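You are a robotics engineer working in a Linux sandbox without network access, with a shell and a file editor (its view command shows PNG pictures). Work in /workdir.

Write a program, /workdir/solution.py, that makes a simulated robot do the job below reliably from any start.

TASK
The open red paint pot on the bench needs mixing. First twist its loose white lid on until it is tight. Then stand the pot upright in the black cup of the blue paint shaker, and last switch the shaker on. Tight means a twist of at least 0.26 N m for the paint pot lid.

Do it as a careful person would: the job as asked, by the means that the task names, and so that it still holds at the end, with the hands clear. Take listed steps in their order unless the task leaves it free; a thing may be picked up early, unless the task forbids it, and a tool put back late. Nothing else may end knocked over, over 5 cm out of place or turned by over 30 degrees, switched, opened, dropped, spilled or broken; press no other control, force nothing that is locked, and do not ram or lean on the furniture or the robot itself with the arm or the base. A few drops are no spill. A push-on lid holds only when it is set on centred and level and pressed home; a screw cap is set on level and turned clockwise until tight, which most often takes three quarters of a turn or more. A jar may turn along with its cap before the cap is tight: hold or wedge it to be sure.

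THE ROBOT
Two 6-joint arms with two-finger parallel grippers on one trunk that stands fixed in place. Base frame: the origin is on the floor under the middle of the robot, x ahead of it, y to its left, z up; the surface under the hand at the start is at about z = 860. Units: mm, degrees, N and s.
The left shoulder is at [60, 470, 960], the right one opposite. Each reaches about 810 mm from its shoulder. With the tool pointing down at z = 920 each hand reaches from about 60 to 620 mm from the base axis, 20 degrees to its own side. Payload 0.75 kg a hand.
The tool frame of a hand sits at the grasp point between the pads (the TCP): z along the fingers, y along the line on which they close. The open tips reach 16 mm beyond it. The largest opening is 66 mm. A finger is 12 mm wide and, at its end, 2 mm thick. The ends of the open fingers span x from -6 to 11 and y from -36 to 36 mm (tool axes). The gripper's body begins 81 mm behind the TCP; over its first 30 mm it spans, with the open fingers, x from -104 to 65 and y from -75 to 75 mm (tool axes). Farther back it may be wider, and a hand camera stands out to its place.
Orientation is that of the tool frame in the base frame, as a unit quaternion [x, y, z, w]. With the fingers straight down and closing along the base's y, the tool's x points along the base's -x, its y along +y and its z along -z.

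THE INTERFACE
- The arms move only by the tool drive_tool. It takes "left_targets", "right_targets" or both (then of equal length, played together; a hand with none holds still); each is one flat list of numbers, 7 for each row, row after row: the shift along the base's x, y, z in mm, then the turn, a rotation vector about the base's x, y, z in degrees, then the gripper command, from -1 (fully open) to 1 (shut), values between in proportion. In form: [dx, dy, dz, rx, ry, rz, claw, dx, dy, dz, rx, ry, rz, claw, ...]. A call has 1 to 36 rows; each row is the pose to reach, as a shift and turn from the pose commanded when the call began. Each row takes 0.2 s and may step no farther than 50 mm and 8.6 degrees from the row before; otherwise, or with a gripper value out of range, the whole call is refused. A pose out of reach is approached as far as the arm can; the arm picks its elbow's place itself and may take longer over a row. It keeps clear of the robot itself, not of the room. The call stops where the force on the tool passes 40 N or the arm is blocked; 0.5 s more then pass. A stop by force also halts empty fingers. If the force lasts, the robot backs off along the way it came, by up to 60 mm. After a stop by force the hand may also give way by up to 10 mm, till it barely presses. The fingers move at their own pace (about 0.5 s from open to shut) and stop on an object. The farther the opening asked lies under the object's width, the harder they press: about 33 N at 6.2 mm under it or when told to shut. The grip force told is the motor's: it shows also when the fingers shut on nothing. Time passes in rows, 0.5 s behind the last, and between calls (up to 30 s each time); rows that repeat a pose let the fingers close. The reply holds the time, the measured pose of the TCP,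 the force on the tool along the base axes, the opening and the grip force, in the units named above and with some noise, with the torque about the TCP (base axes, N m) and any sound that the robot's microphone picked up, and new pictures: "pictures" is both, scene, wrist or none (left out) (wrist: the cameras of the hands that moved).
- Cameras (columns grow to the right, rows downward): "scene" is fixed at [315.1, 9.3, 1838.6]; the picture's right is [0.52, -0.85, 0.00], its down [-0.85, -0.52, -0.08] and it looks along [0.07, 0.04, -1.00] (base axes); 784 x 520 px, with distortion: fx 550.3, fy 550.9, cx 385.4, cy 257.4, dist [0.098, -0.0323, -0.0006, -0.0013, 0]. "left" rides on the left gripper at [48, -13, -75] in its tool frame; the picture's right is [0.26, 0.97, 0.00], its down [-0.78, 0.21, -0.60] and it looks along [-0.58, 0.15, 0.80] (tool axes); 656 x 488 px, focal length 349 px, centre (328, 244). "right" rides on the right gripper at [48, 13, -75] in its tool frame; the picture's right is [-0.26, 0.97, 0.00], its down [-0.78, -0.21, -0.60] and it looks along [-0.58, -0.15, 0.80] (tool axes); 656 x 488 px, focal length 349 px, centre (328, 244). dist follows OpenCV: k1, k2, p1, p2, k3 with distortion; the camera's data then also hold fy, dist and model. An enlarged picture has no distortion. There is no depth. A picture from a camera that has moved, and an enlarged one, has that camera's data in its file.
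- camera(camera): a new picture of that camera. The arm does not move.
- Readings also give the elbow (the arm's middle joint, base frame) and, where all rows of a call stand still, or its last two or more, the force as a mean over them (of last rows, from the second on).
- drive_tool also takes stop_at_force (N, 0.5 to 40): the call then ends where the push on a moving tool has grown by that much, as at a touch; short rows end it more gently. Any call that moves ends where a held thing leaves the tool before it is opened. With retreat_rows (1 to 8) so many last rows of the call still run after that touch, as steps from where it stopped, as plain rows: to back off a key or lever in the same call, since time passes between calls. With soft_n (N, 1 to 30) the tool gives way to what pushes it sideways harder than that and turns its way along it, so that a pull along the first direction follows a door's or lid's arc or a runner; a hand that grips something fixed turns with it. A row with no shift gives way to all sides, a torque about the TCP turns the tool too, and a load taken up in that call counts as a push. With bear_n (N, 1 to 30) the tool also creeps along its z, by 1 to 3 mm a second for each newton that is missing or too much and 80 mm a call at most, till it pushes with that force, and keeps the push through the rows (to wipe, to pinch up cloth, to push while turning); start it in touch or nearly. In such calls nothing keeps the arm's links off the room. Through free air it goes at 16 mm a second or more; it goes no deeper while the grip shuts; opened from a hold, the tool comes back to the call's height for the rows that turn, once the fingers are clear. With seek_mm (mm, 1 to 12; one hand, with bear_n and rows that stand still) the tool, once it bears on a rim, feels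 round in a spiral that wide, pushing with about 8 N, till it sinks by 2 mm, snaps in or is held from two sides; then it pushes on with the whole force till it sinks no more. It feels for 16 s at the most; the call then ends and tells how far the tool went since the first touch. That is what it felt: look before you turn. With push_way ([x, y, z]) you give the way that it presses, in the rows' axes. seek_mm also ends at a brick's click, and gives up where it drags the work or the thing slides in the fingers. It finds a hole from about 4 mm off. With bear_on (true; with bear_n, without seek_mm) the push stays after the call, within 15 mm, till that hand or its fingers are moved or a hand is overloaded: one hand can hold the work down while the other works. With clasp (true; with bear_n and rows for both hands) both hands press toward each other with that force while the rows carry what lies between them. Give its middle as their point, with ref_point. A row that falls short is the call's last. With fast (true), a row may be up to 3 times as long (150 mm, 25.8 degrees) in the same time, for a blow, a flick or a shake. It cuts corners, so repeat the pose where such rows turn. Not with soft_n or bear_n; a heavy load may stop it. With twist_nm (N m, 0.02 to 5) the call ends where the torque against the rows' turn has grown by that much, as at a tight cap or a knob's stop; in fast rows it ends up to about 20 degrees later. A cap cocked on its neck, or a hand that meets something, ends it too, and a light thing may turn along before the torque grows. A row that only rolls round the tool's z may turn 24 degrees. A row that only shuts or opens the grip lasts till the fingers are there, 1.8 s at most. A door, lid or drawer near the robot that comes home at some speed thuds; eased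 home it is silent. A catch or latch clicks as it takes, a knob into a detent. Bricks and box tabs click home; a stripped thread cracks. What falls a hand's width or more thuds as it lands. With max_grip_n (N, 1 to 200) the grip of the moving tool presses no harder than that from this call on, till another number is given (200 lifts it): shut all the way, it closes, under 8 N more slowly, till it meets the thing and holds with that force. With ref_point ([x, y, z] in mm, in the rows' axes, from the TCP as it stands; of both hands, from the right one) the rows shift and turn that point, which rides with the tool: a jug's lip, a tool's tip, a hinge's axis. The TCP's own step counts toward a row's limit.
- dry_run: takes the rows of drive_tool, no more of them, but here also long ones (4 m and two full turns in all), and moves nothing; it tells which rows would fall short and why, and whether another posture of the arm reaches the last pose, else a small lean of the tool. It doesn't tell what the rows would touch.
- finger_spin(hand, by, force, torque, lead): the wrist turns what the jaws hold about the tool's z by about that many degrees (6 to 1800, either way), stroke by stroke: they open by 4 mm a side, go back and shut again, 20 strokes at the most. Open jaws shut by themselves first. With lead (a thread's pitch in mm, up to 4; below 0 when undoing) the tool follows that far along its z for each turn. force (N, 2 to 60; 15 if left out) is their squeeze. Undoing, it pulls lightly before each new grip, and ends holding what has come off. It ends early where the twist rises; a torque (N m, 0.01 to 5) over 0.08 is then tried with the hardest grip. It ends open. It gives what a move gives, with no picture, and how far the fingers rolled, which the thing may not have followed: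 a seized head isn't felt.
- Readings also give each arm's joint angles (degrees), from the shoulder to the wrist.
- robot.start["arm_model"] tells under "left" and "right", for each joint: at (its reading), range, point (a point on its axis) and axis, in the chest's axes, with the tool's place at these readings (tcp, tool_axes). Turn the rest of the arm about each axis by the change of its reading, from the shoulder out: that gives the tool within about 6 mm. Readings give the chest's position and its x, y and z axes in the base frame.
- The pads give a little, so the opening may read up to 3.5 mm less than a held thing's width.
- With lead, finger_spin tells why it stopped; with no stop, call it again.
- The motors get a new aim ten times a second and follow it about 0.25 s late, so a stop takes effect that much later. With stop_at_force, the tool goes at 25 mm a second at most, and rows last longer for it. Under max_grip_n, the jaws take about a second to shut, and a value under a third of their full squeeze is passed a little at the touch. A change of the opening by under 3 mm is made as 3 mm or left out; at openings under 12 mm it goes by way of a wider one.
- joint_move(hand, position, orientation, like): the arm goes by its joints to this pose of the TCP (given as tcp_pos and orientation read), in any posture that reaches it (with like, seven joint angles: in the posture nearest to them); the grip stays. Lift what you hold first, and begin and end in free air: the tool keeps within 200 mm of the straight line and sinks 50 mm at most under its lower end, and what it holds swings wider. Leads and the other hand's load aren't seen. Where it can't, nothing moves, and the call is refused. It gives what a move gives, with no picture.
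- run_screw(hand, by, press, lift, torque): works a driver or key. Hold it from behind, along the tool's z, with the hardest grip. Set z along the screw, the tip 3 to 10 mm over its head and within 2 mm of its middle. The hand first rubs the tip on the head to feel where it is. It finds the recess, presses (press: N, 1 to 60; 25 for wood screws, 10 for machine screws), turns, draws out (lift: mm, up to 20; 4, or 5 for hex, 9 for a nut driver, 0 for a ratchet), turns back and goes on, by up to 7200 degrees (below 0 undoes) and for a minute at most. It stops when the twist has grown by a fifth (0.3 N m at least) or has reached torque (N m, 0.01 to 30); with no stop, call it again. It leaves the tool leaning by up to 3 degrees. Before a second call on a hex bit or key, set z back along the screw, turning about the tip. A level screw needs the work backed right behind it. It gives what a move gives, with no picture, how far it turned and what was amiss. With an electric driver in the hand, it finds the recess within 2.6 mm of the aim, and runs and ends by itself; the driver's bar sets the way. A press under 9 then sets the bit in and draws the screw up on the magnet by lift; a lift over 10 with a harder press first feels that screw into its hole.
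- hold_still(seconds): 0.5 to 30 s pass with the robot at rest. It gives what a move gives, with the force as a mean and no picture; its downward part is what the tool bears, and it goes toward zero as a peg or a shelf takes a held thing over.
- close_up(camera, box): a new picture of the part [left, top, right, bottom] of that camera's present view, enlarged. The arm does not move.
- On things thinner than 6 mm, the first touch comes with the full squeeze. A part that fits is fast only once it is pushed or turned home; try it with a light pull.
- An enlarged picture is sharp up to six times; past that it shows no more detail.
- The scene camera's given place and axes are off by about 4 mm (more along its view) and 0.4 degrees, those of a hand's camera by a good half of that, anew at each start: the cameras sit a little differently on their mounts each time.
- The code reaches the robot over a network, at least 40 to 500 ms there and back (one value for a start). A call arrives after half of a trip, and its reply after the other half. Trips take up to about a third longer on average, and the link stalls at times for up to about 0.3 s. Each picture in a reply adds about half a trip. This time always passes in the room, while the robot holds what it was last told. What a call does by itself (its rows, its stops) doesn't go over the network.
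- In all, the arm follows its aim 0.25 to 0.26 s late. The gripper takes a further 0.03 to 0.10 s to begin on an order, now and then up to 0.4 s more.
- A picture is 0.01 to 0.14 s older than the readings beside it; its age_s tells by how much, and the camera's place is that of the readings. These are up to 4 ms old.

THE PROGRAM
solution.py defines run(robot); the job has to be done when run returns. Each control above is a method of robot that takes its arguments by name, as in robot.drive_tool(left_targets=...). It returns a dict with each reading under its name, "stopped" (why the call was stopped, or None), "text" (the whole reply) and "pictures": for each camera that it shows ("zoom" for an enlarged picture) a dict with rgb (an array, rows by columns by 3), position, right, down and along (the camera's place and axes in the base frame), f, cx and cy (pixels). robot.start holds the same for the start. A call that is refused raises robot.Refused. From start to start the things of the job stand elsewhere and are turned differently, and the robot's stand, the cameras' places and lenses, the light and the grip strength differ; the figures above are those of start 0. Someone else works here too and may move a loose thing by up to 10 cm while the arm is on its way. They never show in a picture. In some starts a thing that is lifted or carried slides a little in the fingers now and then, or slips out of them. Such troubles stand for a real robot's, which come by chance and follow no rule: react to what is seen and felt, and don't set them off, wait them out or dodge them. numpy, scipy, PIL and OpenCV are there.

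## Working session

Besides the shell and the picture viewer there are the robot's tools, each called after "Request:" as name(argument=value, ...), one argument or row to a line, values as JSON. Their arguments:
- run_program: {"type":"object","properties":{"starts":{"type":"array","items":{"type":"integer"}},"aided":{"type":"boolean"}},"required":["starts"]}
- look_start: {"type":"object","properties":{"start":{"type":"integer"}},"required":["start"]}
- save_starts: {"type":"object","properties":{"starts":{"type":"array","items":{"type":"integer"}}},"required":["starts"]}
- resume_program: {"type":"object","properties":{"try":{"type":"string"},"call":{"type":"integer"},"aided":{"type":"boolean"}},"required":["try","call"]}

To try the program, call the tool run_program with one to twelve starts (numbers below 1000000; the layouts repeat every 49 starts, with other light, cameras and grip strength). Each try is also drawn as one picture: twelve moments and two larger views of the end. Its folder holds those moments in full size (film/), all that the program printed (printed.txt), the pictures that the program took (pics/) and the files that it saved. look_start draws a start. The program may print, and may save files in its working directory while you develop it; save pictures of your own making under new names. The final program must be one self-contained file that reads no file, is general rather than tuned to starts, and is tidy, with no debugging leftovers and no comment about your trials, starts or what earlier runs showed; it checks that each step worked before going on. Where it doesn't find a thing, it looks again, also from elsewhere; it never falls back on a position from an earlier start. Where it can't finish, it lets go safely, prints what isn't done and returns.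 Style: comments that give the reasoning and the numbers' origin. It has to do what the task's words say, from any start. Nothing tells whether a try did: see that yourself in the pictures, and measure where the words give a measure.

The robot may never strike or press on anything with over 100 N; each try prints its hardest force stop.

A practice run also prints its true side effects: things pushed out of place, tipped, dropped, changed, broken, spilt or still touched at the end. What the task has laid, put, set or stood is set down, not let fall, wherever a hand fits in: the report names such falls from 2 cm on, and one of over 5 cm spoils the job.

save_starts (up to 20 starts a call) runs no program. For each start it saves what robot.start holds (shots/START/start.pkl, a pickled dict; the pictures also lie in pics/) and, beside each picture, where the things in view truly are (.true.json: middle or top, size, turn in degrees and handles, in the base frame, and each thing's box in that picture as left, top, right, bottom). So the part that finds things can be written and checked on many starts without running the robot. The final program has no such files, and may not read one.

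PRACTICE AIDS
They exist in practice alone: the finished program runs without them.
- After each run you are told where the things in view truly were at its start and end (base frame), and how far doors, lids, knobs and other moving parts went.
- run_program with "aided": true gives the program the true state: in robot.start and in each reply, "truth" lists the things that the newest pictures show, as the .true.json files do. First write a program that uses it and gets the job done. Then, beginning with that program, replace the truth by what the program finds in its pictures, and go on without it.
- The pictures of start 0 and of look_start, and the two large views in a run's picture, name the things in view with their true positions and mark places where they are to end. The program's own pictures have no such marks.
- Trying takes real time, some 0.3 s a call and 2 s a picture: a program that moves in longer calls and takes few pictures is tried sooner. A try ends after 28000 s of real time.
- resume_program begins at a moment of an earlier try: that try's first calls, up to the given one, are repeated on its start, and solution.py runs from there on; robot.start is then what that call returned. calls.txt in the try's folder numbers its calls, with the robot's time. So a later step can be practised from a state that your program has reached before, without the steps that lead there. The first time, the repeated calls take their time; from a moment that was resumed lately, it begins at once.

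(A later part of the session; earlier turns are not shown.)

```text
truly, at the start (base frame, mm): paint pot middle [337.0, 170.0, 882.0], turned 90.0 degrees; paint shaker cup seat top [608.0, -20.0, 930.0], turned -90.0 degrees; paint shaker mode switch middle [530.0, -48.0, 887.0], turned to -0.0 degrees (shut 0.0, open 40.0); paint pot lid middle [336.0, -60.0, 903.0], turned -60.0 degrees; paint pot middle [336.0, -60.0, 882.0], turned -60.0 degrees; unpainted owl figure middle [380.0, 250.0, 894.0], turned -90.0 degrees; unpainted cat figure middle [350.0, -170.0, 892.0], turned -80.0 degrees; paint pot lid middle [401.0, 30.0, 903.0], turned -85.0 degrees; paint pot lid middle [450.0, 150.0, 866.0], turned 180.0 degrees; paint pot middle [401.0, 30.0, 882.0], turned -85.0 degrees; ultrasonic cleaner start key middle [546.0, 145.0, 902.0], slid to -0.0 (shut 0.0, open 3.0); plinth middle [370.0, 400.0, 871.0], turned -90.0 degrees; bench drill feed lever middle [551.0, 414.0, 1182.0], turned to -0.0 degrees (shut 0.0, open 60.0); paint shaker cup middle [608.0, -20.0, 933.0], slid to -0.0 (shut 0.0, open 4.0); bench drill power switch middle [535.0, 470.0, 1094.0], turned to -0.0 degrees (shut 0.0, open 40.0); paint shaker middle [600.0, -20.0, 890.0], turned -90.0 degrees
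truly, at the end (base frame, mm): paint pot middle [610.0, -25.0, 952.0], turned -109.0 degrees; paint shaker cup seat top [608.0, -24.0, 930.0], turned -89.0 degrees; paint shaker mode switch middle [530.0, -51.0, 899.0], turned to 39.9 degrees (shut 0.0, open 40.0); unpainted cat figure middle [350.0, -170.0, 892.0], turned -80.0 degrees; paint pot lid middle [336.0, -60.0, 903.0], turned -60.0 degrees; paint pot middle [336.0, -60.0, 882.0], turned -60.0 degrees; bench drill power switch middle [535.0, 470.0, 1094.0], turned to -0.0 degrees (shut 0.0, open 40.0); bench drill feed lever middle [551.0, 414.0, 1182.0], turned to -0.0 degrees (shut 0.0, open 60.0); plinth middle [370.0, 480.0, 871.0], turned -90.0 degrees; paint pot lid middle [401.0, 30.0, 903.0], turned -85.0 degrees; plinth middle [370.0, 400.0, 871.0], turned -90.0 degrees; paint pot middle [401.0, 30.0, 882.0], turned -85.0 degrees; filament spool middle [380.0, 635.0, 883.0], turned -40.0 degrees; bench drill quill middle [580.0, 470.0, 1027.0], slid to 0.0 (shut 0.0, open 56.0); bench drill chuck middle [580.0, 470.0, 992.0], turned to -0.0 degrees (shut 0.0, open 360.0); unpainted owl figure middle [380.0, 250.0, 894.0], turned -90.0 degrees
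truly, parts that move: paint shaker mode switch turns from 0 (shut) to 40 (open) degrees: -0 at the start, -0 to 40 on the way, 39.9 at the end; ultrasonic cleaner start key slides from 0 (shut) to 3 (open) mm: -0 at the start, -0 to -0 on the way, -0 at the end; bench drill feed lever turns from 0 (shut) to 60 (open) degrees: -0 at the start, -0 to -0 on the way, -0 at the end; paint shaker cup slides from 0 (shut) to 4 (open) mm: -0 at the start, -0 to 0.1 on the way, -0 at the end; bench drill power switch turns from 0 (shut) to 40 (open) degrees: -0 at the start, -0 to -0 on the way, -0 at the end; bench drill quill slides from 0 (shut) to 56 (open) mm: 0 at the start, 0 to 0 on the way, 0 at the end; bench drill chuck turns from 0 (shut) to 360 (open) degrees: -0 at the start, -0 to -0 on the way, -0 at the end; spray booth turntable turns from 0 (shut) to 360 (open) degrees: 0 at the start, 0 to 0 on the way, 0 at the end
Done: the lid is tight, the pot stands in the cup and the shaker runs.

start 111: the program ran to its end; ended at 347 s after 236 calls; force stops 0; side effects: none; picture: runs/040_start111/film.png
truly, at the start (base frame, mm): paint pot middle [374.0, 213.0, 882.0], turned 88.0 degrees; paint shaker cup seat top [658.0, 30.0, 930.0], turned -90.0 degrees; paint shaker mode switch middle [580.0, 2.0, 887.0], turned to -0.0 degrees (shut 0.0, open 40.0); unpainted owl figure middle [430.0, 300.0, 894.0], turned -90.0 degrees; sponge middle [400.0, -580.0, 876.0]; spray booth fan switch middle [485.0, -495.0, 896.0], turned to -0.0 degrees (shut 0.0, open 40.0); paint pot lid middle [415.0, 48.0, 903.0], turned -60.0 degrees; paint pot lid middle [480.0, 138.0, 903.0], turned -85.0 degrees; paint pot middle [415.0, 48.0, 882.0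], turned -60.0 degrees; paint pot middle [480.0, 138.0, 882.0], turned -85.0 degrees; paint pot lid middle [500.0, 200.0, 866.0], turned 180.0 degrees; plinth middle [420.0, 450.0, 871.0], turned -90.0 degrees; bench drill feed lever middle [601.0, 464.0, 1182.0], turned to -0.0 degrees (shut 0.0, open 60.0); ultrasonic cleaner start key middle [596.0, 195.0, 902.0], slid to -0.0 (shut 0.0, open 3.0); sanding block middle [590.0, -630.0, 874.0], turned -10.0 degrees; diorama base middle [450.0, -770.0, 866.0], turned -90.0 degrees
truly, at the end (base frame, mm): paint pot middle [659.0, 26.0, 952.0], turned -111.0 degrees; paint shaker cup seat top [658.0, 29.0, 930.0], turned -90.0 degrees; paint shaker mode switch middle [580.0, 1.0, 899.0], turned to 39.9 degrees (shut 0.0, open 40.0); unpainted cat figure middle [400.0, -120.0, 892.0], turned -80.0 degrees; bench drill power switch middle [585.0, 520.0, 1094.0], turned to -0.0 degrees (shut 0.0, open 40.0); bench drill feed lever middle [601.0, 464.0, 1182.0], turned to -0.0 degrees (shut 0.0, open 60.0); paint pot lid middle [415.0, 48.0, 903.0], turned -60.0 degrees; plinth middle [420.0, 450.0, 871.0], turned -90.0 degrees; plinth middle [420.0, 530.0, 871.0], turned -90.0 degrees; paint pot middle [415.0, 48.0, 882.0], turned -60.0 degrees; unpainted owl figure middle [430.0, 300.0, 894.0], turned -90.0 degrees; filament spool middle [430.0, 685.0, 883.0], turned -40.0 degrees; bench drill quill middle [630.0, 520.0, 1027.0], slid to 0.0 (shut 0.0, open 56.0); spray booth fan switch middle [485.0, -495.0, 896.0], turned to -0.0 degrees (shut 0.0, open 40.0); spray booth turntable middle [610.0, -311.0, 880.0], turned to 0.0 degrees (shut 0.0, open 360.0); bench drill chuck middle [630.0, 520.0, 992.0], turned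 to -0.0 degrees (shut 0.0, open 360.0)
truly, parts that move: paint shaker mode switch turns from 0 (shut) to 40 (open) degrees: -0 at the start, -0 to 40 on the way, 39.9 at the end; spray booth fan switch turns from 0 (shut) to 40 (open) degrees: -0 at the start, -0 to -0 on the way, -0 at the end; bench drill feed lever turns from 0 (shut) to 60 (open) degrees: -0 at the start, -0 to -0 on the way, -0 at the end; ultrasonic cleaner start key slides from 0 (shut) to 3 (open) mm: -0 at the start, -0 to -0 on the way, -0 at the end; bench drill quill slides from 0 (shut) to 56 (open) mm: 0 at the start, 0 to 0 on the way, 0 at the end; bench drill chuck turns from 0 (shut) to 360 (open) degrees: -0 at the start, -0 to -0 on the way, -0 at the end; paint shaker cup slides from 0 (shut) to 4 (open) mm: -0 at the start, -0 to 0.1 on the way, 0 at the end; spray booth turntable turns from 0 (shut) to 360 (open) degrees: 0 at the start, 0 to 0 on the way, 0 at the end
Done: the lid is tight, the pot stands in the cup and the shaker runs.

start 112: the program ran to its end; ended at 355 s after 247 calls; force stops 0; side effects: none; picture: runs/040_start112/film.png
truly, at the start (base frame, mm): paint pot middle [481.0, 135.0, 882.0], turned -25.0 degrees; paint shaker cup seat top [608.0, 30.0, 930.0], turned -90.0 degrees; paint shaker mode switch middle [530.0, 2.0, 887.0], turned to -0.0 degrees (shut 0.0, open 40.0); paint pot lid middle [365.0, -65.0, 903.0], turned -60.0 degrees; unpainted cat figure middle [350.0, -120.0, 892.0], turned -80.0 degrees; unpainted owl figure middle [380.0, 300.0, 894.0], turned -90.0 degrees; paint pot middle [365.0, -65.0, 882.0], turned -60.0 degrees; paint pot lid middle [430.0, 25.0, 903.0], turned -85.0 degrees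; paint pot lid middle [450.0, 200.0, 866.0], turned 180.0 degrees; paint pot middle [430.0, 25.0, 882.0], turned -85.0 degrees; ultrasonic cleaner start key middle [546.0, 195.0, 902.0], slid to -0.0 (shut 0.0, open 3.0); plinth middle [370.0, 450.0, 871.0], turned -90.0 degrees; paint shaker cup middle [608.0, 30.0, 933.0], slid to -0.0 (shut 0.0, open 4.0); paint shaker middle [600.0, 30.0, 890.0], turned -90.0 degrees; cleaner tank middle [665.0, 250.0, 955.0], turned -180.0 degrees; ultrasonic cleaner middle [650.0, 250.0, 895.0], turned -90.0 degrees
truly, at the end (base frame, mm): paint pot middle [609.0, 30.0, 952.0], turned 146.0 degrees; paint shaker cup seat top [608.0, 32.0, 930.0], turned -89.0 degrees; paint shaker mode switch middle [530.0, 1.0, 899.0], turned to 39.9 degrees (shut 0.0, open 40.0); unpainted cat figure middle [350.0, -120.0, 892.0], turned -80.0 degrees; paint pot lid middle [365.0, -65.0, 903.0], turned -60.0 degrees; paint pot middle [365.0, -65.0, 882.0], turned -60.0 degrees; bench drill feed lever middle [551.0, 464.0, 1182.0], turned to -0.0 degrees (shut 0.0, open 60.0); bench drill power switch middle [535.0, 520.0, 1094.0], turned to -0.0 degrees (shut 0.0, open 40.0); plinth middle [370.0, 450.0, 871.0], turned -90.0 degrees; plinth middle [370.0, 530.0, 871.0], turned -90.0 degrees; paint pot lid middle [430.0, 25.0, 903.0], turned -85.0 degrees; unpainted owl figure middle [380.0, 300.0, 894.0], turned -90.0 degrees; paint pot middle [430.0, 25.0, 882.0], turned -85.0 degrees; bench drill quill middle [580.0, 520.0, 1027.0], slid to 0.0 (shut 0.0, open 56.0); bench drill chuck middle [580.0, 520.0, 992.0], turned to -0.0 degrees (shut 0.0, open 360.0); filament spool middle [380.0, 685.0, 883.0], turned -40.0 degrees
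truly, parts that move: paint shaker mode switch turns from 0 (shut) to 40 (open) degrees: -0 at the start, -0 to 40 on the way, 39.9 at the end; ultrasonic cleaner start key slides from 0 (shut) to 3 (open) mm: -0 at the start, -0 to -0 on the way, -0 at the end; paint shaker cup slides from 0 (shut) to 4 (open) mm: -0 at the start, -0 to 0.1 on the way, 0 at the end; bench drill quill slides from 0 (shut) to 56 (open) mm: 0 at the start, 0 to 0 on the way, 0 at the end; bench drill chuck turns from 0 (shut) to 360 (open) degrees: -0 at the start, -0 to -0 on the way, -0 at the end; spray booth turntable turns from 0 (shut) to 360 (open) degrees: 0 at the start, 0 to 0 on the way, 0 at the end; bench drill bit slides from 0 (shut) to 14 (open) mm: -0 at the start, -0 to -0 on the way, -0 at the end; paint shaker shaft slides from -3 (shut) to 3 (open) mm: 0 at the start, -2.8 to 3 on the way, 2.3 at the end
Done: the lid is tight, the pot stands in the cup and the shaker runs.
```

```bash
cd /workdir && ls && python3 rep.py 040 | head -150
```

```text
b.sh
base.py
build.sh
bx.sh
ed.py
exp.py
fing.py
kin.py
lib.py
mont.py
off.py
pics
reg.py
rep.py
runs
shots
solution.py
src
src_v1
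src_v2
start0
t1.py
t10.py
t2.py
t3.py
t4.py
t5.py
t6.py
t7.py
t8.py
t9.py
t_find.py
t_fing.py
t_fr.py
t_held.py
t_id.py
t_id2.py
t_k.py
t_reg.py
t_sh.py
t_sh2.py
t_sw.py
tab.py
== 040_start100
SURVEY0 
 PICK15 sink7.5/12 touch-0.2 gl28.5 START_36 sink5.0/21 lookl(0.61_3.5)_STALE mouth=0.07 
 TO_MEE66 HOLD_B70 net=0.68 net=0.67 gr27.6 T[.02 .02 .03] REGRIP85 sink-1.4/8 gl28.5 T[.08 .05 .03 .04 .07 .11 .05 .13 .03 .15 .21 .30 .36 .06 .07 .08] REGRIP119 sink-0.4/13 gl28.5 T[.35 .39 .39 .42] REGRIP147 sink-1.1/12 gl28.8 
 STAND_168 cd-0.5,0.1 cd2.3,0.1 fd-0.6,0.4 sink-1.9/16 SURVEY194 cd0.1,0.1 SWITCH213 gl11.7 ['heard: click'] SURVEY233 SWITCH252 gl11.1 ['heard: click'] SURVEY275 
 !! Done: the lid is tight, the pot stands in the cup and the shaker runs.
== 040_start101
SURVEY0 
 PICK15 sink6.7/14 touch0.8 gl28.3 START_40 sink5.5/14 lookl(0.60_3.2)_STALE mouth=0.28 
 TO_MEE62 HOLD_B66 gr30.0 T[.04 .03 .03] REGRIP80 sink-2.5/16 gl28.6 T[.12 .09 .09 .11 .03 .04 .10 .09 .05 .10 .24 .34 .40 .07 .07 .03] REGRIP123 sink0.2/9 gl28.6 T[.43] REGRIP143 sink-1.1/10 gl28.3 
 STAND_162 cd-0.8,0. cd0.2,-2.7 fd-0.9,-1.1 sink-1.1/15 SURVEY185 cd0.,0.2 SWITCH204 gl11.8 ['heard: click'] SURVEY226 
 !! Done: the lid is tight, the pot stands in the cup and the shaker runs.
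== 040_start102
SURVEY0 
 PICK15 sink6.5/13 touch-0.5 gl28.6 START_39 sink4.9/18 lookl(0.27_5.1)_STALE mouth=0.33 
 TO_MEE66 HOLD_B70 gr28.9 T[-.01 .11 .04] REGRIP84 sink-0.3/11 gl28.6 T[.07 .17 .06 .14 .10 .08 .07 .14 .14 .16 .18 .39 .06 .06 .02] REGRIP120 sink0.6/12 gl28.6 T[.34 .39] REGRIP144 sink0.5/9 gl28.6 
 STAND_161 cd-0.4,-0.2 cd0.8,0.4 fd-0.3,-0.9 sink-1.1/21 SURVEY190 cd-0.1,0.1 SWITCH209 gl12.2 ['heard: click'] SURVEY232 
 !! Done: the lid is tight, the pot stands in the cup and the shaker runs.
== 040_start103
SURVEY0 
 PICK15 sink8.4/13 touch-1.2 gl28.1 START_39 sink6.0/26 lookl(0.28_3.6)_STALE mouth=0.3 
 TO_MEE74 HOLD_B78 gr28.6 T[-.01 .05 .04] REGRIP93 sink0.1/12 gl28.6 T[.03 .07 .06 .05 .10 .07 .10 .05 .08 .08 .15 .39 -.04 .02 .01] REGRIP129 sink-1.0/14 gl28.6 T[.44] REGRIP155 sink-0.7/7 gl28.6 
 STAND_170 cd-0.8,-0.5 cd-0.9,-1.4 fd-0.6,-1.5 sink-1.2/11 SURVEY190 cd0.,0.1 SWITCH209 gl11.7 ['heard: click'] SURVEY229 
 !! Done: the lid is tight, the pot stands in the cup and the shaker runs.
== 040_start104
SURVEY0 
 PICK15 sink7.2/13 touch0.1 gl27.8 START_38 sink5.8/18 lookl(0.21_5.0)_STALE mouth=0.29 
 TO_MEE65 HOLD_B69 gr29.6 T[.00 -.07 .03] REGRIP88 sink-0.5/14 gl28.4 T[.03 .03 .04 .07 .10 .12 .11 .08 .07 .05 .07 .29 .25 .36 .03 .01 .02] REGRIP129 sink-0.1/10 gl28.6 T[.30 .40] REGRIP151 sink-0.3/10 gl28.4 
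 STAND_170 cd-0.7,0.3 cd0.7,-2.3 fd-0.3,-0.6 sink-1.7/17 SURVEY195 cd0.1,-0.1 SWITCH214 gl12.6 ['heard: click'] SURVEY233 
 !! Done: the lid is tight, the pot stands in the cup and the shaker runs.
== 040_start106
SURVEY0 
 PICK15 sink7.2/12 touch-0. gl28.1 START_38 sink10.8/13 START_58 sink10.8/13 START_76 sink10.7/12 
 !! Trouble: the lid didn't go on the pot. sink0.1/22 SURVEY121 
 PICK133 sink6.9/15 touch-0. gl27.9 START_159 sink6.2/18 lookl(0.47_4.3)_STALE mouth=0.21 
 TO_MEE186 HOLD_B190 gr29.4 T[.07 .04 -.01] REGRIP203 sink-3.0/8 gl28.7 T[.08 .05 .06 .05 .08 .11 .11 .07 .10 .08 .19 .27 .30 .36 .38 .08 .05 .07] REGRIP239 sink0.3/11 gl28.6 T[.48] REGRIP262 sink0.4/6 gl28.6 
 STAND_278 cd-0.9,-0.4 cd0.1,0. fd-0.7,-0.6 sink0.0/14 SURVEY303 cd-0.1,0. SWITCH322 settle8 gl11.9 ['heard: click'] SURVEY350 
 !! Done: the lid is tight, the pot stands in the cup and the shaker runs.
== 040_start107
SURVEY0 
 PICK15 sink7.5/14 touch-0.2 gl28.6 START_39 sink6.0/14 lookl(0.64_3.5)_STALE mouth=0.24 
 TO_MEE62 HOLD_B66 gr28.2 T[.05 .10 .04] REGRIP81 sink0.5/8 gl28.7 T[.08 .06 .03 .02 .09 .12 .00 .09 .11 .15 .11 .34 .24 .25 .33 .38 .33 .32 .05 .02 .02] REGRIP120 sink-0.5/8 gl28.7 T[.37] REGRIP141 sink-1.5/10 gl29.1 
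 STAND_162 cd-1.2,-0.1 cd-0.7,-0.5 fd-0.2,-0.9 sink0.7/18 SURVEY188 cd-0.1,-0.1 SWITCH207 settle8 gl12.6 ['heard: click'] SURVEY230 
 !! Done: the lid is tight, the pot stands in the cup and the shaker runs.
== 040_start108
SURVEY0 
 PICK15 sink7.1/13 touch-0.2 gl28.2 START_39 sink5.7/20 mouth=0.15 
 TO_MEE69 HOLD_B73 gr29.8 T[.01 .03 .04] REGRIP87 sink0.7/11 gl28.2 T[.07 .05 .10 .07 .12 .11 .12 .09 .04 .14 .17 .20 .27 .34 .39 .02 .06 .05] REGRIP126 sink0.1/9 gl28.6 T[.44] REGRIP147 sink-1.2/6 gl28.6 
 STAND_163 cd-0.5,-0.2 cd0.7,0.7 fd-0.9,-0.8 sink-3.0/20 SURVEY192 cd-0.1,0.1 SWITCH211 gl11.1 ['heard: click'] SURVEY233 
 !! Done: the lid is tight, the pot stands in the cup and the shaker runs.
== 040_start109
SURVEY0 
 PICK15 sink7.8/15 touch-0.7 gl28.1 START_41 sink5.2/15 lookl(0.45_2.7)_STALE mouth=0.31 
 TO_MEE66 HOLD_B70 lookr(0.73_3.0)_STALE lookr(0.60_2.9)_STALE net=0.67 gr30.8 T[.00 .01 -.01] REGRIP88 sink-0.7/9 gl29.1 sink-1.0/10 gl28.9 T[.05 .08 .07 .06 .09 .08 .01 .07 .07 .05 .12 .14 .34 .37 .08 .03 .08] REGRIP140 sink0.4/10 gl28.6 T[.42] REGRIP161 sink-0.1/9 gl29.4 sink-0.2/7 gl28.6 
 STAND_191 cd-0.2,-0.3 cd-0.,-1. fd-1.5,-0.9 sink-0.8/14 SURVEY214 cd-0.,0.1 SWITCH233 gl11.7 ['heard: click', 'stopped in row 2 (left hand): the held thing left th 
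 !! Trouble: stopped in row 2 (left hand): the held thing left the tool; the commanded pose is now the measured SURVEY254 
 !! Done: the lid is tight, the pot stands in the cup and the shaker runs.
== 040_start110
SURVEY0 
 PICK15 sink8.3/12 touch-1.1 gl28.6 START_39 sink5.6/19 lookl(0.50_4.3)_STALE mouth=0.13 
 TO_MEE66 HOLD_B71 gr29.0 T[.02 .04 .00] REGRIP86 sink-0.8/14 gl28.6 T[.10 .10 .08 .08 .07 .05 .12 .10 .08 .09 .21 .20 .30 .20 .29 .29 .30 .32 .36 .36 .34 .08 .08 .07] REGRIP134 sink-2.4/7 gl29.1 T[.32 .25 .22 .27 .34 .36 .18 .18 .10 .00 .04] REGRIP161 sink-0.8/17 gl28.6 T[.41] REGRIP190 sink-1.9/7 gl28.6 
 STAND_206 cd-0.2,-0.4 settle7 cd-1.4,0.3 fd-1.7,-0.5 sink-3.3/11 SURVEY230 SWITCH249 settle8 gl13.0 ['heard: click'] SURVEY272 
 !! Done: the lid is tight, the pot stands in the cup and the shaker runs.
== 040_start111
SURVEY0 
 PICK15 sink7.6/13 touch-0.5 gl28.4 START_40 sink5.7/18 lookl(0.24_5.0)_STALE mouth=0.17 
 TO_MEE67 HOLD_B71 gr30.4 T[.05 .01 .05] REGRIP85 sink-1.9/9 gl28.4 T[.05 .03 .03 .01 .11 .05 .07 .14 .05 .09 .08 .27 .29 .35 .44 -.01 .02 .04] REGRIP122 sink-0.7/9 gl28.6 T[.48] REGRIP142 sink-0.9/9 gl28.4 
 STAND_160 cd-0.2,-0.2 cd0.2,0.5 fd-0.1,-0.4 sink-1.0/13 SURVEY181 cd0.,0.2 SWITCH200 gl12.2 ['heard: click'] SURVEY221 
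 !! Done: the lid is tight, the pot stands in the cup and the shaker runs.
== 040_start112
SURVEY0 
 PICK15 sink8.5/12 touch-1.3 gl28.3 START_38 lookl(0.02_3.5)_STALE sink5.5/21 mouth=0.31 
 TO_MEE68 HOLD_B72 gr28.3 T[.04 -.03 .09] REGRIP87 sink-1.1/9 gl28.3 T[.05 .08 .11 .09 .09 .11 .08 .10 .11 .12 .17 .24 .30 .29 .38 .08 .04 .07] REGRIP124 sink-2.2/11 gl28.6 T[.29 .28 .39 .43] REGRIP148 sink-1.8/7 gl28.3 
 STAND_165 cd0.1,-0.5 cd-0.4,0. fd-0.5,-0.2 sink-0.1/18 SURVEY193 cd-0.1,0.2 SWITCH212 gl11.6 ['heard: click'] SURVEY234 
 !! Done: the lid is tight, the pot stands in the cup and the shaker runs.
```

```bash
cd /workdir && wc -l src/*.py && cat src/a_head.py src/b_hand.py
```

```text
  248 src/a_head.py
  302 src/b_hand.py
  160 src/c_round.py
   44 src/d_cell.py
  486 src/e_job.py
   36 src/x_cell.py
    5 src/x_exp.py
   18 src/x_round.py
   82 src/z_debug.py
   25 src/z_seton.py
 1406 total
import cv2
import numpy as np
from scipy.ndimage import map_coordinates
from scipy.optimize import minimize
from scipy.spatial.transform import Rotation

BENCH = 860.0                    # height of the bench top (task sheet)
UP = np.array([0.0, 0.0, 1.0])
WORK_X, WORK_Y = (260, 800), (-260, 520)    # the part of the bench that is searched and mapped
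TIP = 16.0                       # the fingertips reach this far past the TCP (task sheet)
OPEN = 66.0                      # largest opening (task sheet)


class Trouble(Exception):
    """A step can't be done or didn't work."""


def turn(rotvec_deg):
    return Rotation.from_rotvec(np.radians(rotvec_deg)).as_matrix()


def turn_of(matrix):
    return np.degrees(Rotation.from_matrix(matrix).as_rotvec())


def unit(v):
    return v / np.linalg.norm(v, axis=-1, keepdims=True)


def righted(axes, direction, goal=UP):
    """The axes, turned the shortest way so that their own `direction` points toward `goal`."""
    return Rotation.align_vectors([goal], [axes @ direction])[0].as_matrix() @ axes


def attitude(heading, pitch=90.0, roll=0.0):
    """Tool axes with the fingers pointing toward `heading`, `pitch` degrees under the horizontal.

    At roll 0 the hand's camera is below (or behind) the fingers, at roll 180 above them.
    """
    return turn([0, 0, heading]) @ turn([0, pitch - 90, 0]) @ np.diag([-1.0, 1, -1]) @ turn([0, 0, roll])


def blur(image, sigma):
    return cv2.GaussianBlur(image, (0, 0), sigma)


def pixels(image, uv):
    return map_coordinates(image, [uv[..., 1], uv[..., 0]], order=1, mode="nearest")


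def lattice(*axes):
    return np.stack(np.meshgrid(*axes, indexing="ij"), -1)


def climb(score, start, step):
    """The local maximum of `score` near `start`."""
    simplex = start + np.vstack([np.zeros(len(start)), np.eye(len(start)) * step])
    options = dict(initial_simplex=simplex, xatol=0.02, fatol=1e-4)
    return minimize(lambda x: -score(x), start, method="Nelder-Mead", options=options).x


# --------------------------------------------------------------------------------------------
# Pictures
# --------------------------------------------------------------------------------------------

class Picture:
    """One picture with the camera's pose; `axes` has the rows right, down and along."""

    def __init__(self, data):
        self.rgb = data["rgb"].astype(np.float32)
        self.position = np.array(data["position"], float)
        u, _, vt = np.linalg.svd(np.array([data["right"], data["down"], data["along"]], float))
        self.axes = u @ vt
        self.focal = np.array([data["f"], data.get("fy", data["f"])], float)
        self.centre = np.array([data["cx"], data["cy"]], float)
        self.dist = data.get("dist")
        self.size = np.array(self.rgb.shape[1::-1])
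        # Colour is taken as log ratios, which shadow and exposure leave nearly alone.
        logs = np.log(blur(self.rgb, 0.8) + 4)
        self.warm = logs[..., 0] - logs[..., 2]
        self.red = np.clip(logs[..., 0] - logs[..., 1], 0, 1.2)
        self.light = np.log(self.rgb @ np.float32([0.6, 0.4, 0]) + 4)
        # Wood is orange: red over green over blue. What is far greyer than most of it isn't wood.
        orange = (self.warm > 0.3) & (self.red > 0.1) & (self.red < 0.65 * self.warm) & (logs[..., 0] > 3.75)
        self.wood_warmth = float(np.median(self.warm[orange])) if orange.sum() > 500 else 0.9
        self.wood = orange & (self.warm > 0.55 * self.wood_warmth)
        self.inner_wood = cv2.erode(self.wood.astype(np.uint8), np.ones((5, 5)))
        self.grey = -np.clip(np.abs(self.warm) / self.wood_warmth, 0, 1.1)
        self.blue = np.clip(-self.warm, 0, 0.6)
        # Red paint has far more red than green and about as much blue as green; wood and yellow haven't.
        self.paint = np.minimum(self.red, 2 * self.red - self.warm)

    def moved(self, shift, rotation):
        other = object.__new__(Picture)
        other.__dict__.update(self.__dict__, position=self.position + shift, axes=self.axes @ rotation.T)
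        return other

    def _distort(self, xy):
        k1, k2, p1, p2, k3 = self.dist
        x, y = xy[..., 0], xy[..., 1]
        r = np.minimum(x * x + y * y, 2.0)      # the lens polynomial holds only near the picture
        scale = 1 + r * (k1 + r * (k2 + r * k3))
        return np.stack([x * scale + 2 * p1 * x * y + p2 * (r + 2 * x * x),
                         y * scale + 2 * p2 * x * y + p1 * (r + 2 * y * y)], -1)

    def project(self, points):
        d = (np.asarray(points, float) - self.position) @ self.axes.T
        xy = d[..., :2] / np.maximum(d[..., 2:], 1.0)
        return self.centre + self.focal * (xy if self.dist is None else self._distort(xy))

    def on_level(self, uv, z):
        """Where the rays through pixels `uv` meet the height z."""
        seen = xy = (np.asarray(uv, float) - self.centre) / self.focal
        for _ in range(0 if self.dist is None else 8):
            xy = xy + seen - self._distort(xy)
        ray = np.concatenate([xy, np.ones_like(xy[..., :1])], -1) @ self.axes
        return self.position + ray * (z - self.position[2]) / ray[..., 2:]

    def shows(self, points, margin=0):
        uv = self.project(points)
        return ((uv >= margin) & (uv <= self.size - 1 - margin)).all(-1)

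    def drape(self, image, points, smooth=True):
        """The values of `image` at a grid of points in the room; 0 outside the picture."""
        uv = np.clip(self.project(points), -9, 2000).astype(np.float32)
        return cv2.remap(image, uv[..., 0], uv[..., 1], cv2.INTER_LINEAR if smooth else cv2.INTER_NEAREST)

    def edge_steps(self, image, points, ahead, gap):
        """How much `image` rises across an outline, from `gap` pixels on its right to its left."""
        uv = self.project(points)
        along = unit(self.project(ahead) - uv + 1e-9)
        side = np.stack([along[..., 1], -along[..., 0]], -1) * gap
        return pixels(image, uv + side) - pixels(image, uv - side)


# --------------------------------------------------------------------------------------------
# The wood grain as a ruler
# --------------------------------------------------------------------------------------------

class BenchMap:
    """A plan of the bench's grain, made by the fixed camera.

    The hands truly lie up to 6 degrees and several mm from their readings. Laying a hand's
    picture over this plan gives that camera's true pose, in the frame of the fixed camera.
    """

    # mm per cell: the two blurs (mm) whose difference keeps the grain and drops the shading
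    LEVELS = {3: (3, 12), 2: (2, 7), 1: (1, 4)}
    # What is known of a hand camera's pose beforehand: 6 mm and 3.5 degrees (task sheet).
    PRIOR = np.diag(1 / np.array([6.0] * 3 + [0.06] * 3) ** 2)

    def __init__(self, pictures):
        points = lattice(np.arange(*WORK_X), np.arange(*WORK_Y), [BENCH])[:, :, 0]
        total = np.zeros(points.shape[:2], np.float32)
        weights = total.copy()
        for picture in pictures:
            light, seen, footprint = self._sample(picture, points, 1)
            inside = cv2.distanceTransform(seen.astype(np.uint8), cv2.DIST_L2, 3)
            weight = np.minimum(inside, 20) / footprint.astype(np.float32) ** 4     # sharpest wins
            total += light * weight
            weights += weight
        known = cv2.erode((weights > 0).astype(np.uint8), np.ones((3, 3))) > 0
        self.levels = {}
        for cell, (fine, wide) in self.LEVELS.items():
            grain = self._grain(total / (weights + 1e-9), weights > 0, fine, wide)
            self.levels[cell] = points[::cell, ::cell], grain[::cell, ::cell], known[::cell, ::cell]

    @staticmethod
    def _sample(picture, points, cell):
        d = points - picture.position
        reach = np.linalg.norm(d, axis=-1)
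        facing = np.clip(d @ picture.axes[2] / reach, 0.05, 1)
        footprint = reach ** 2 / np.abs(d[..., 2]) / picture.focal[0] * facing ** 1.5   # mm per pixel
        seen = picture.drape(picture.inner_wood, points, smooth=False) > 0
        shrink = cell / np.median(footprint[seen]) if seen.any() else 1
        light = blur(picture.light, 0.45 * shrink) if shrink > 1.3 else picture.light
        return picture.drape(light, points), seen, footprint

    @staticmethod
    def _grain(light, seen, fine, wide):
        mask = seen.astype(np.float32)

        def mean(image, sigma):
            return blur(image * mask, sigma) / (blur(mask, sigma) + 1e-4)
        band = mean(light, fine) - mean(light, wide)
        return mask * band / np.sqrt(mean(band * band, 1.2 * wide) + 0.008 ** 2)

    def _view(self, picture, cell, window=np.s_[:, :]):
        light, seen, footprint = self._sample(picture, self.levels[cell][0][window], cell)
        seen &= footprint < max(1.1 * cell, 1.6)
        fine, wide = self.LEVELS[cell]
        return self._grain(light, seen, fine / cell, wide / cell), seen

    def _guesses(self, picture, cells=25):
        """Rough poses, best first, from sliding the view over the plan at several yaws."""
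        points, grain, known = self.levels[3]
        found = []
        for yaw in range(-12, 13, 3):
            turned = picture.moved(0, turn([0, 0, yaw]))
            view, seen = self._view(turned, 3)
            if seen.sum() < 200:
                continue
            match, overlap = (cv2.matchTemplate(np.pad(np.float32(a), cells), np.float32(b), cv2.TM_CCORR)
                              for a, b in ((grain * known, view), (known, seen)))
            match /= np.sqrt(np.maximum(overlap, 0) + 100)
            slide = 3.0 * (np.array(np.unravel_index(match.argmax(), match.shape)) - cells)
            ray = points[seen].mean(0) - picture.position
            tilt = np.cross(unit(ray), unit(ray + np.append(slide, 0)))
            found.append((match.max(), turned.moved(0, turn(np.degrees(tilt)))))
        return [guess for _, guess in sorted(found, key=lambda f: -f[0])]

    def _refine(self, picture, prior, cell):
        """Gauss-Newton on the camera's six freedoms: picture, agreement and its spread in mm."""
        rows, columns = np.nonzero(self._view(picture, 3)[1] & self.levels[3][2])
        if len(rows) < 150:
            return picture, 0.0, np.inf
        window = tuple(slice(max(0, 3 * k.min() - 15) // cell, (3 * k.max() + 15) // cell) for k in (rows, columns))
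        points, grain, known = (layer[window] for layer in self.levels[cell])
        for _ in range(8):
            view, seen = self._view(picture, cell, window)
            use = known & (cv2.erode(seen.astype(np.uint8), np.ones((3, 3))) > 0)
            if use.sum() < 100:
                return picture, 0.0, np.inf
            # Patches that don't correlate (shadows of the arms, things that stand up) count little.
            both, plan, own = (blur(a * use, 5 / cell + 1)[use] for a in (grain * view, grain ** 2, view ** 2))
            agreement = both / np.sqrt(plan * own + 1e-6)
            miss = (view - grain)[use]
            weight = np.clip(agreement + 0.1, 0.05, 1) ** 3 / (1 + miss ** 2) * cell ** 2 / 30
            gx, gy = (g[use] for g in np.gradient((grain + view) / 2, cell))
            ray = points[use] - picture.position
            push = np.stack([gx, gy, -(gx * ray[:, 0] + gy * ray[:, 1]) / ray[:, 2]], 1)
            jacobian = np.hstack([push, np.cross(ray, push)])
            normal = (jacobian.T * weight) @ jacobian + self.PRIOR
            off = np.append(picture.position - prior.position, np.radians(turn_of(picture.axes.T @ prior.axes)))
            step = 1.3 * np.linalg.solve(normal, jacobian.T @ (weight * miss) - self.PRIOR @ off)
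            picture = picture.moved(step[:3], turn(np.degrees(step[3:])))
            if np.abs(step[:3]).max() < 0.08 * cell and np.abs(step[3:]).max() < 5e-4 * cell:
                break
        return picture, float(agreement.mean()), float(np.sqrt(np.diag(np.linalg.inv(normal))[:3].max()))

    def locate(self, picture):
        """The picture with its true pose, or None if it shows too little grain that fits."""
        best = max((self._refine(start, picture, 3) for start in [picture] + self._guesses(picture)[:3]),
                   key=lambda result: result[1])
        for cell in (2, 1):
            best = self._refine(best[0], picture, cell)
        # A right fit agrees by 0.5 or more and a chance fit by about 0.25.
        return best[0] if best[1] > 0.42 and best[2] < 2.5 else None


# --------------------------------------------------------------------------------------------
# The hands
# --------------------------------------------------------------------------------------------

class Arm:
    """Kinematics from robot.start["arm_model"]; the third of its seven joints is fixed."""

    def __init__(self, model, chest, chest_axes):
        frame = np.array(chest_axes, float).T
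        self.zero = np.array(model["at"], float)
        self.limits = np.array(model["range"], float)
        self.points = chest + np.array(model["point"]) @ frame.T
        self.axes = np.array(model["axis"]) @ frame.T
        self.tcp = chest + frame @ model["tcp"]
        self.tool = frame @ Rotation.from_matrix(np.array(model["tool_axes"]).T).as_matrix()
        self.shoulder = self.points[1]

    def forward(self, joints):
        """TCP, tool axes, and the tool's motion (mm and degrees) per degree of each joint."""
        rotation, shift, points, axes = np.eye(3), np.zeros(3), [], []
        for point, axis, angle in zip(self.points, self.axes, joints - self.zero):
            points.append(rotation @ point + shift)
            axes.append(rotation @ axis)
            rotation = rotation @ turn(axis * angle)
            shift = points[-1] - rotation @ point
        tcp = rotation @ self.tcp + shift
        jacobian = np.hstack([np.radians(np.cross(axes, tcp - points)), axes]).T
        return tcp, rotation @ self.tool, jacobian

    def inverse(self, position, axes, joints):
        """The joints, near the given ones, that come closest to a pose, and the miss in mm."""
        scale = np.array([1, 1, 1, 3.5, 3.5, 3.5])      # mm per degree at 200 mm, the hand's length
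        for _ in range(60):
            tcp, tool, jacobian = self.forward(joints)
            miss = scale * np.append(position - tcp, turn_of(axes @ tool.T))
            if np.linalg.norm(miss) < 0.05:
                break
            jacobian = jacobian * scale[:, None]
            step = np.linalg.solve(jacobian.T @ jacobian + 0.02 * np.eye(7), jacobian.T @ miss)
            joints = np.clip(joints + step / max(1, np.abs(step).max() / 12), *self.limits.T)
        return joints, np.linalg.norm(miss)

    def heading(self, position):
        d = position[:2] - self.shoulder[:2]
        return np.degrees(np.arctan2(d[1], d[0]))

    def distance(self, position):
        return np.linalg.norm(position[:2] - self.shoulder[:2])


def finger_outline(width):
    """Points on the outline of both fingertips in the tool frame, each with one a bit farther on.

    A tip's end spans x from -1 to 9.5 mm; the two edges that run back from it were triangulated.
    """
    points, ahead = [], []
    for side in (-1, 1):
        near, far = np.array([[9.5, side * width / 2, TIP], [-1.0, side * width / 2, TIP]])
        corners = [near + [2.1, side * 9.6, -15], near, far, far + [-5.3, side * 1.3, -15]][::-side]
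        for a, b in zip(corners, corners[1:]):
            share = np.linspace(0.15, 0.85, 8)[:, None]
            points.append(a + (b - a) * share)
            ahead.append(a + (b - a) * (share + 0.05))
    return np.vstack(points), np.vstack(ahead)


class Hand:
    """One arm, commanded by the true pose of its tool as far as that is known."""

    # Degrees by which each joint trails its command through friction; set a little low, so that
    # making up for it never overshoots.
    SLACK = np.array([0.10, 0.70, 0.0, 0.33, 0.08, 0.10, 0.15])
    # Degrees by which each joint's zero may be off (the wrist makes the task sheet's 2 to 6), and
    # the mm and degrees of a hand's error that the zeros don't explain.
    ZEROS = np.diag(np.array([1.0, 1, 0, 1, 2.5, 2.5, 2.5]) ** 2)
    UNEXPLAINED = np.diag(np.array([5.0, 5, 3, 0.5, 0.5, 0.5]) ** 2)

    def __init__(self, cell, side):
        start = cell.robot.start
        self.cell, self.side = cell, side
        self.arm = Arm(start["arm_model"][side], np.array(start["chest position"]), start["chest axes"])
        self.opening = OPEN                  # the opening that is asked for
        self.shift = np.zeros(3)             # true minus read position
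        self.tilt = np.eye(3)                # turn from the read to the true axes
        self.zeros = np.zeros(7)             # true minus read joint angles
        self.posture = self.joints           # the joints for which shift and tilt hold
        self.located = False                 # whether the last look showed where the hand is
        # The commanded axes. A hand that reads within its sag of upright was told to be upright.
        self.aim = self.read_pose[1]
        if np.linalg.norm(turn_of(self.aim @ attitude(0).T)) < 2:
            self.aim = attitude(0)
        self.mount = None                    # the camera's true place in the tool frame

    def reading(self, name):
        return np.array(self.cell.last[f"{self.side}_{name}"], float)

    @property
    def read_pose(self):
        return self.reading("tcp_pos"), Rotation.from_quat(self.reading("orientation")).as_matrix()

    @property
    def position(self):
        return self.read_pose[0] + self.shift

    @property
    def axes(self):
        return self.tilt @ self.read_pose[1]

    @property
    def joints(self):
        return self.reading("joint angles")

    @property
    def width(self):
        return float(self.reading("width"))

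    @property
    def holding(self):
        return self.opening == 0 and self.width > 20

    @property
    def upright(self):
        return self.axes[2, 2] < -0.988       # within 9 degrees

    @property
    def twist(self):
        """The torque, in N m, against a clockwise roll."""
        return float(-self.reading("wrist_torque") @ self.axes[:, 2])

    def solve(self, position, axes, joints=None):
        return self.arm.inverse(position - self.shift, self.tilt.T @ axes, self.joints if joints is None else joints)

    # ---- seeing

    def find_mount(self, picture):
        """Finds where the camera sits on its mount, from the dark fingertips in its picture."""
        tcp, axes = self.read_pose
        points, ahead = (p @ axes.T + tcp for p in finger_outline(self.width))

        def score(offset, image, gap):
            offset = (offset @ axes.T)[..., None, :]
            return np.tanh(1.5 * picture.edge_steps(image, points - offset, ahead - offset, gap)).mean(-1)
        logs = np.log(picture.rgb[..., 0] + 10)
        fine = np.arange(-9, 9.1, 0.75)      # the mount is off by some 2 mm, more along its view
        offsets = lattice(fine, fine, fine[::2]).reshape(-1, 3)
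        offset = offsets[score(offsets, blur(logs, 1.5), 2.5).argmax()]
        sharp = blur(picture.rgb[..., 0], 0.9) / 100
        offset = climb(lambda x: score(x, sharp, 0.8), offset, 0.7)
        self.mount = axes.T @ (picture.position - tcp) + offset
        return score(offset, logs, 2.5)

    def glance(self):
        """A picture with the camera's pose as far as it is known."""
        picture = Picture(self.cell.call("camera", camera=self.side)["pictures"][self.side])
        return picture.moved(self.position + self.axes @ self.mount - picture.position, self.tilt)

    def look(self):
        """A picture with the camera's true pose. Where it shows the bench, the hand learns from it."""
        picture = self.glance()
        fitted = self.cell.map.locate(picture)
        self.located = False
        if fitted is None:
            return picture
        change = fitted.axes.T @ picture.axes
        tilt = turn(turn_of(change @ self.tilt))      # rounding mustn't pile up
        shift = fitted.position - tilt @ self.read_pose[1] @ self.mount - self.read_pose[0]
        if np.abs(shift - self.shift).max() > 35 or np.linalg.norm(turn_of(change)) > 14:      # a false fit
            return picture
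        self.shift, self.tilt, self.posture, self.located = shift, tilt, self.joints, True
        jacobian = self.arm.forward(self.joints)[2]
        self.zeros = self.ZEROS @ jacobian.T @ np.linalg.solve(jacobian @ self.ZEROS @ jacobian.T + self.UNEXPLAINED,
                                                               np.append(shift, turn_of(tilt)))
        return fitted

    def foresee(self, joints):
        """Carries the hand's known error over to another posture, where it may differ by 40 mm."""
        change = (self.arm.forward(joints)[2] - self.arm.forward(self.posture)[2]) @ self.zeros
        self.shift, self.tilt, self.posture = self.shift + change[:3], turn(change[3:]) @ self.tilt, joints

    def touched(self, z):
        """Learns from the fingertips' touch at the height z how far they are from the camera.

        The pictures give the camera's direction from the tips well, but its distance only to 3 mm.
        """
        tips = self.position + finger_outline(self.width)[0] @ self.axes.T
        ray = self.axes @ (TIP * UP - self.mount)
        error = ray * (z - tips[:, 2].min()) / ray[2]
        self.mount, self.shift = self.mount - self.axes.T @ error, self.shift + error

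    # ---- moving

    def drive(self, steps, **options):
        """Plays rows of shifts and turns with the present opening."""
        claw = 1 - 2 * self.opening / OPEN
        rows = [float(value) for step in steps for value in (*step, claw)]
        stopped = self.cell.call("drive_tool", pictures="none", **{f"{self.side}_targets": rows}, **options)["stopped"]
        self.aim = turn(steps[-1][3:]) @ self.aim
        # Rows that stop or fall short leave the command where the hand is; sag and a press make 4 degrees.
        if stopped or np.linalg.norm(turn_of(self.aim @ self.read_pose[1].T)) > 6:
            self.aim = self.read_pose[1]
        if stopped:
            raise Trouble(stopped)

    def _slack(self, joints, change):
        return self.arm.forward(joints)[2] @ (self.SLACK * np.sign(change) * (np.abs(change) > 0.04))

    def move(self, position, axes=None, speed=35.0):
        """One straight move, `speed` mm a row.

        The rows lead each joint by its slack and give that back at the end, so that the joints
        are left unstrained and don't creep on.
        """
        axes = self.axes if axes is None else axes
        way = self.miss(position, axes)
        count = int(np.clip(np.ceil(max(np.linalg.norm(way[:3]) / speed, np.linalg.norm(way[3:]) / 7)), 1, 33))
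        # The slack that counts is that of each joint's last way of turning.
        joints = self.arm.inverse(*self.read_pose, self.joints)[0]
        for share in np.linspace(0, 1 - 1 / count, 1 + count // 3 + (count > 1))[1:]:
            joints = self.solve(self.position + share * way[:3], turn(share * way[3:]) @ self.axes, joints)[0]
        end = self.solve(position, axes, joints)[0]
        slack = self._slack(end, end - joints)
        self.foresee(end)
        way = self.miss(position, axes)
        # The tool sags from its command about the base's axes, whichever way it is turned.
        swing = self.aim @ self.axes.T @ way[3:]
        shares = np.append(np.arange(1, count + 1) / count, [1, 1, 1])
        leads = np.append(np.minimum(1, 3 * shares[:-1]), 0)
        self.drive([np.append(share * way[:3] + lead * slack[:3],
                              turn_of(turn(lead * slack[3:]) @ turn(share * swing)))
                    for share, lead in zip(shares, leads)])

    def hover(self, point, place, axes, height):
        """Brings a point of the tool over a place, tipped back by as much as `sink` tips it forward."""
        hinge = unit(np.cross(place - self.arm.shoulder, UP))
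        tipped = turn(hinge * np.degrees(height / self.arm.distance(place))) @ axes
        self.settle(place + height * UP - tipped @ point, tipped, across=2, height=3, speed=20)

    def sink(self, point, place, across=1.0):
        """Lowers a point of the tool to a place just below; gives the height left if it is stopped.

        The shoulder gives the drop, a third of a degree a step. Every move scatters by half a
        millimetre, so each step also steers sideways with the wrist, which sticks least.
        """
        # What the shoulder is told and doesn't do, presses; this many degrees make about 4.5 N.
        limit = self.arm.distance(place) / 480
        lead, owed, sunk, waits = self.SLACK[1], -1.3 * limit, 0.0, 0      # it sticks longest at first
        for _ in range(80):
            miss = place - self.position - self.axes @ point
            if miss[2] > -0.7 or owed > limit:
                break
            waits = waits + 1 if np.hypot(*miss[:2]) > across and waits < 2 and miss[2] > -18 else 0
            jacobian, change = self.arm.forward(self.joints)[2], np.zeros(7)
            change[1] = 0 if waits else min(0.33, (miss[2] - 0.5) / jacobian[2, 1])
            change[4:6] = np.linalg.solve(jacobian[:2, 4:6], 0.8 * miss[:2] - jacobian[:2, 1] * change[1])
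            slack = self._slack(self.joints, change * [0, 0, 0, 0, 1, 1, 0])
            step = jacobian @ change
            expected = self.position[2] + step[2]
            if not waits:
                step, lead = step + jacobian[:, 1] * lead, 0
            self.drive([(step + slack) * share for share in (0.5, 1, 1)] + [step])
            done = change[1] + (self.position[2] - expected) / jacobian[2, 1]
            sunk += done
            owed = 0 if done > 0.13 and sunk > 0.4 and not waits else owed + change[1] - done
        if not lead:
            self.swing(-self.SLACK[1] - max(owed, 0))
        return -miss[2]

    def swing(self, angle):
        """Tells the shoulder alone to go down by this angle."""
        step = self.arm.forward(self.joints)[2][:, 1] * angle
        self.drive([step / 2, step])

    def roll(self, angle, step=20.0, rest=1):
        """Turns the last joint alone, clockwise as seen from the wrist."""
        parts = int(np.ceil(abs(angle) / 170))          # a row's turn can't pass half a turn
        for _ in range(parts):
            count = int(np.ceil(abs(angle) / parts / step))
            shares = np.append(np.arange(1, count + 1) / count, np.ones(rest))
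            self.drive([np.append(np.zeros(3), share * angle / parts * self.aim[:, 2]) for share in shares])

    def wind(self, reading):
        """Rolls till the last joint has this reading; it falls in a clockwise turn."""
        self.roll(self.joints[6] - reading)

    def miss(self, position, axes):
        return np.append(position - self.position, turn_of(axes @ self.axes.T))

    def settle(self, position, axes, across=1.5, height=2.0, speed=35.0):
        """Moves, and corrects till the readings are within `across` and `height` mm of the aim."""
        for _ in range(8):
            miss = self.miss(position, axes)
            if np.hypot(*miss[:2]) < across and abs(miss[2]) < height and np.linalg.norm(miss[3:]) < 1:
                return
            self.move(position, axes, speed)
        if np.linalg.norm(self.miss(position, axes)) > 6:
            raise Trouble(f"the {self.side} hand doesn't get to its place")

    def grip(self, opening, **options):
        self.opening = opening
        self.drive([np.zeros(6)] * 2, **options)
```

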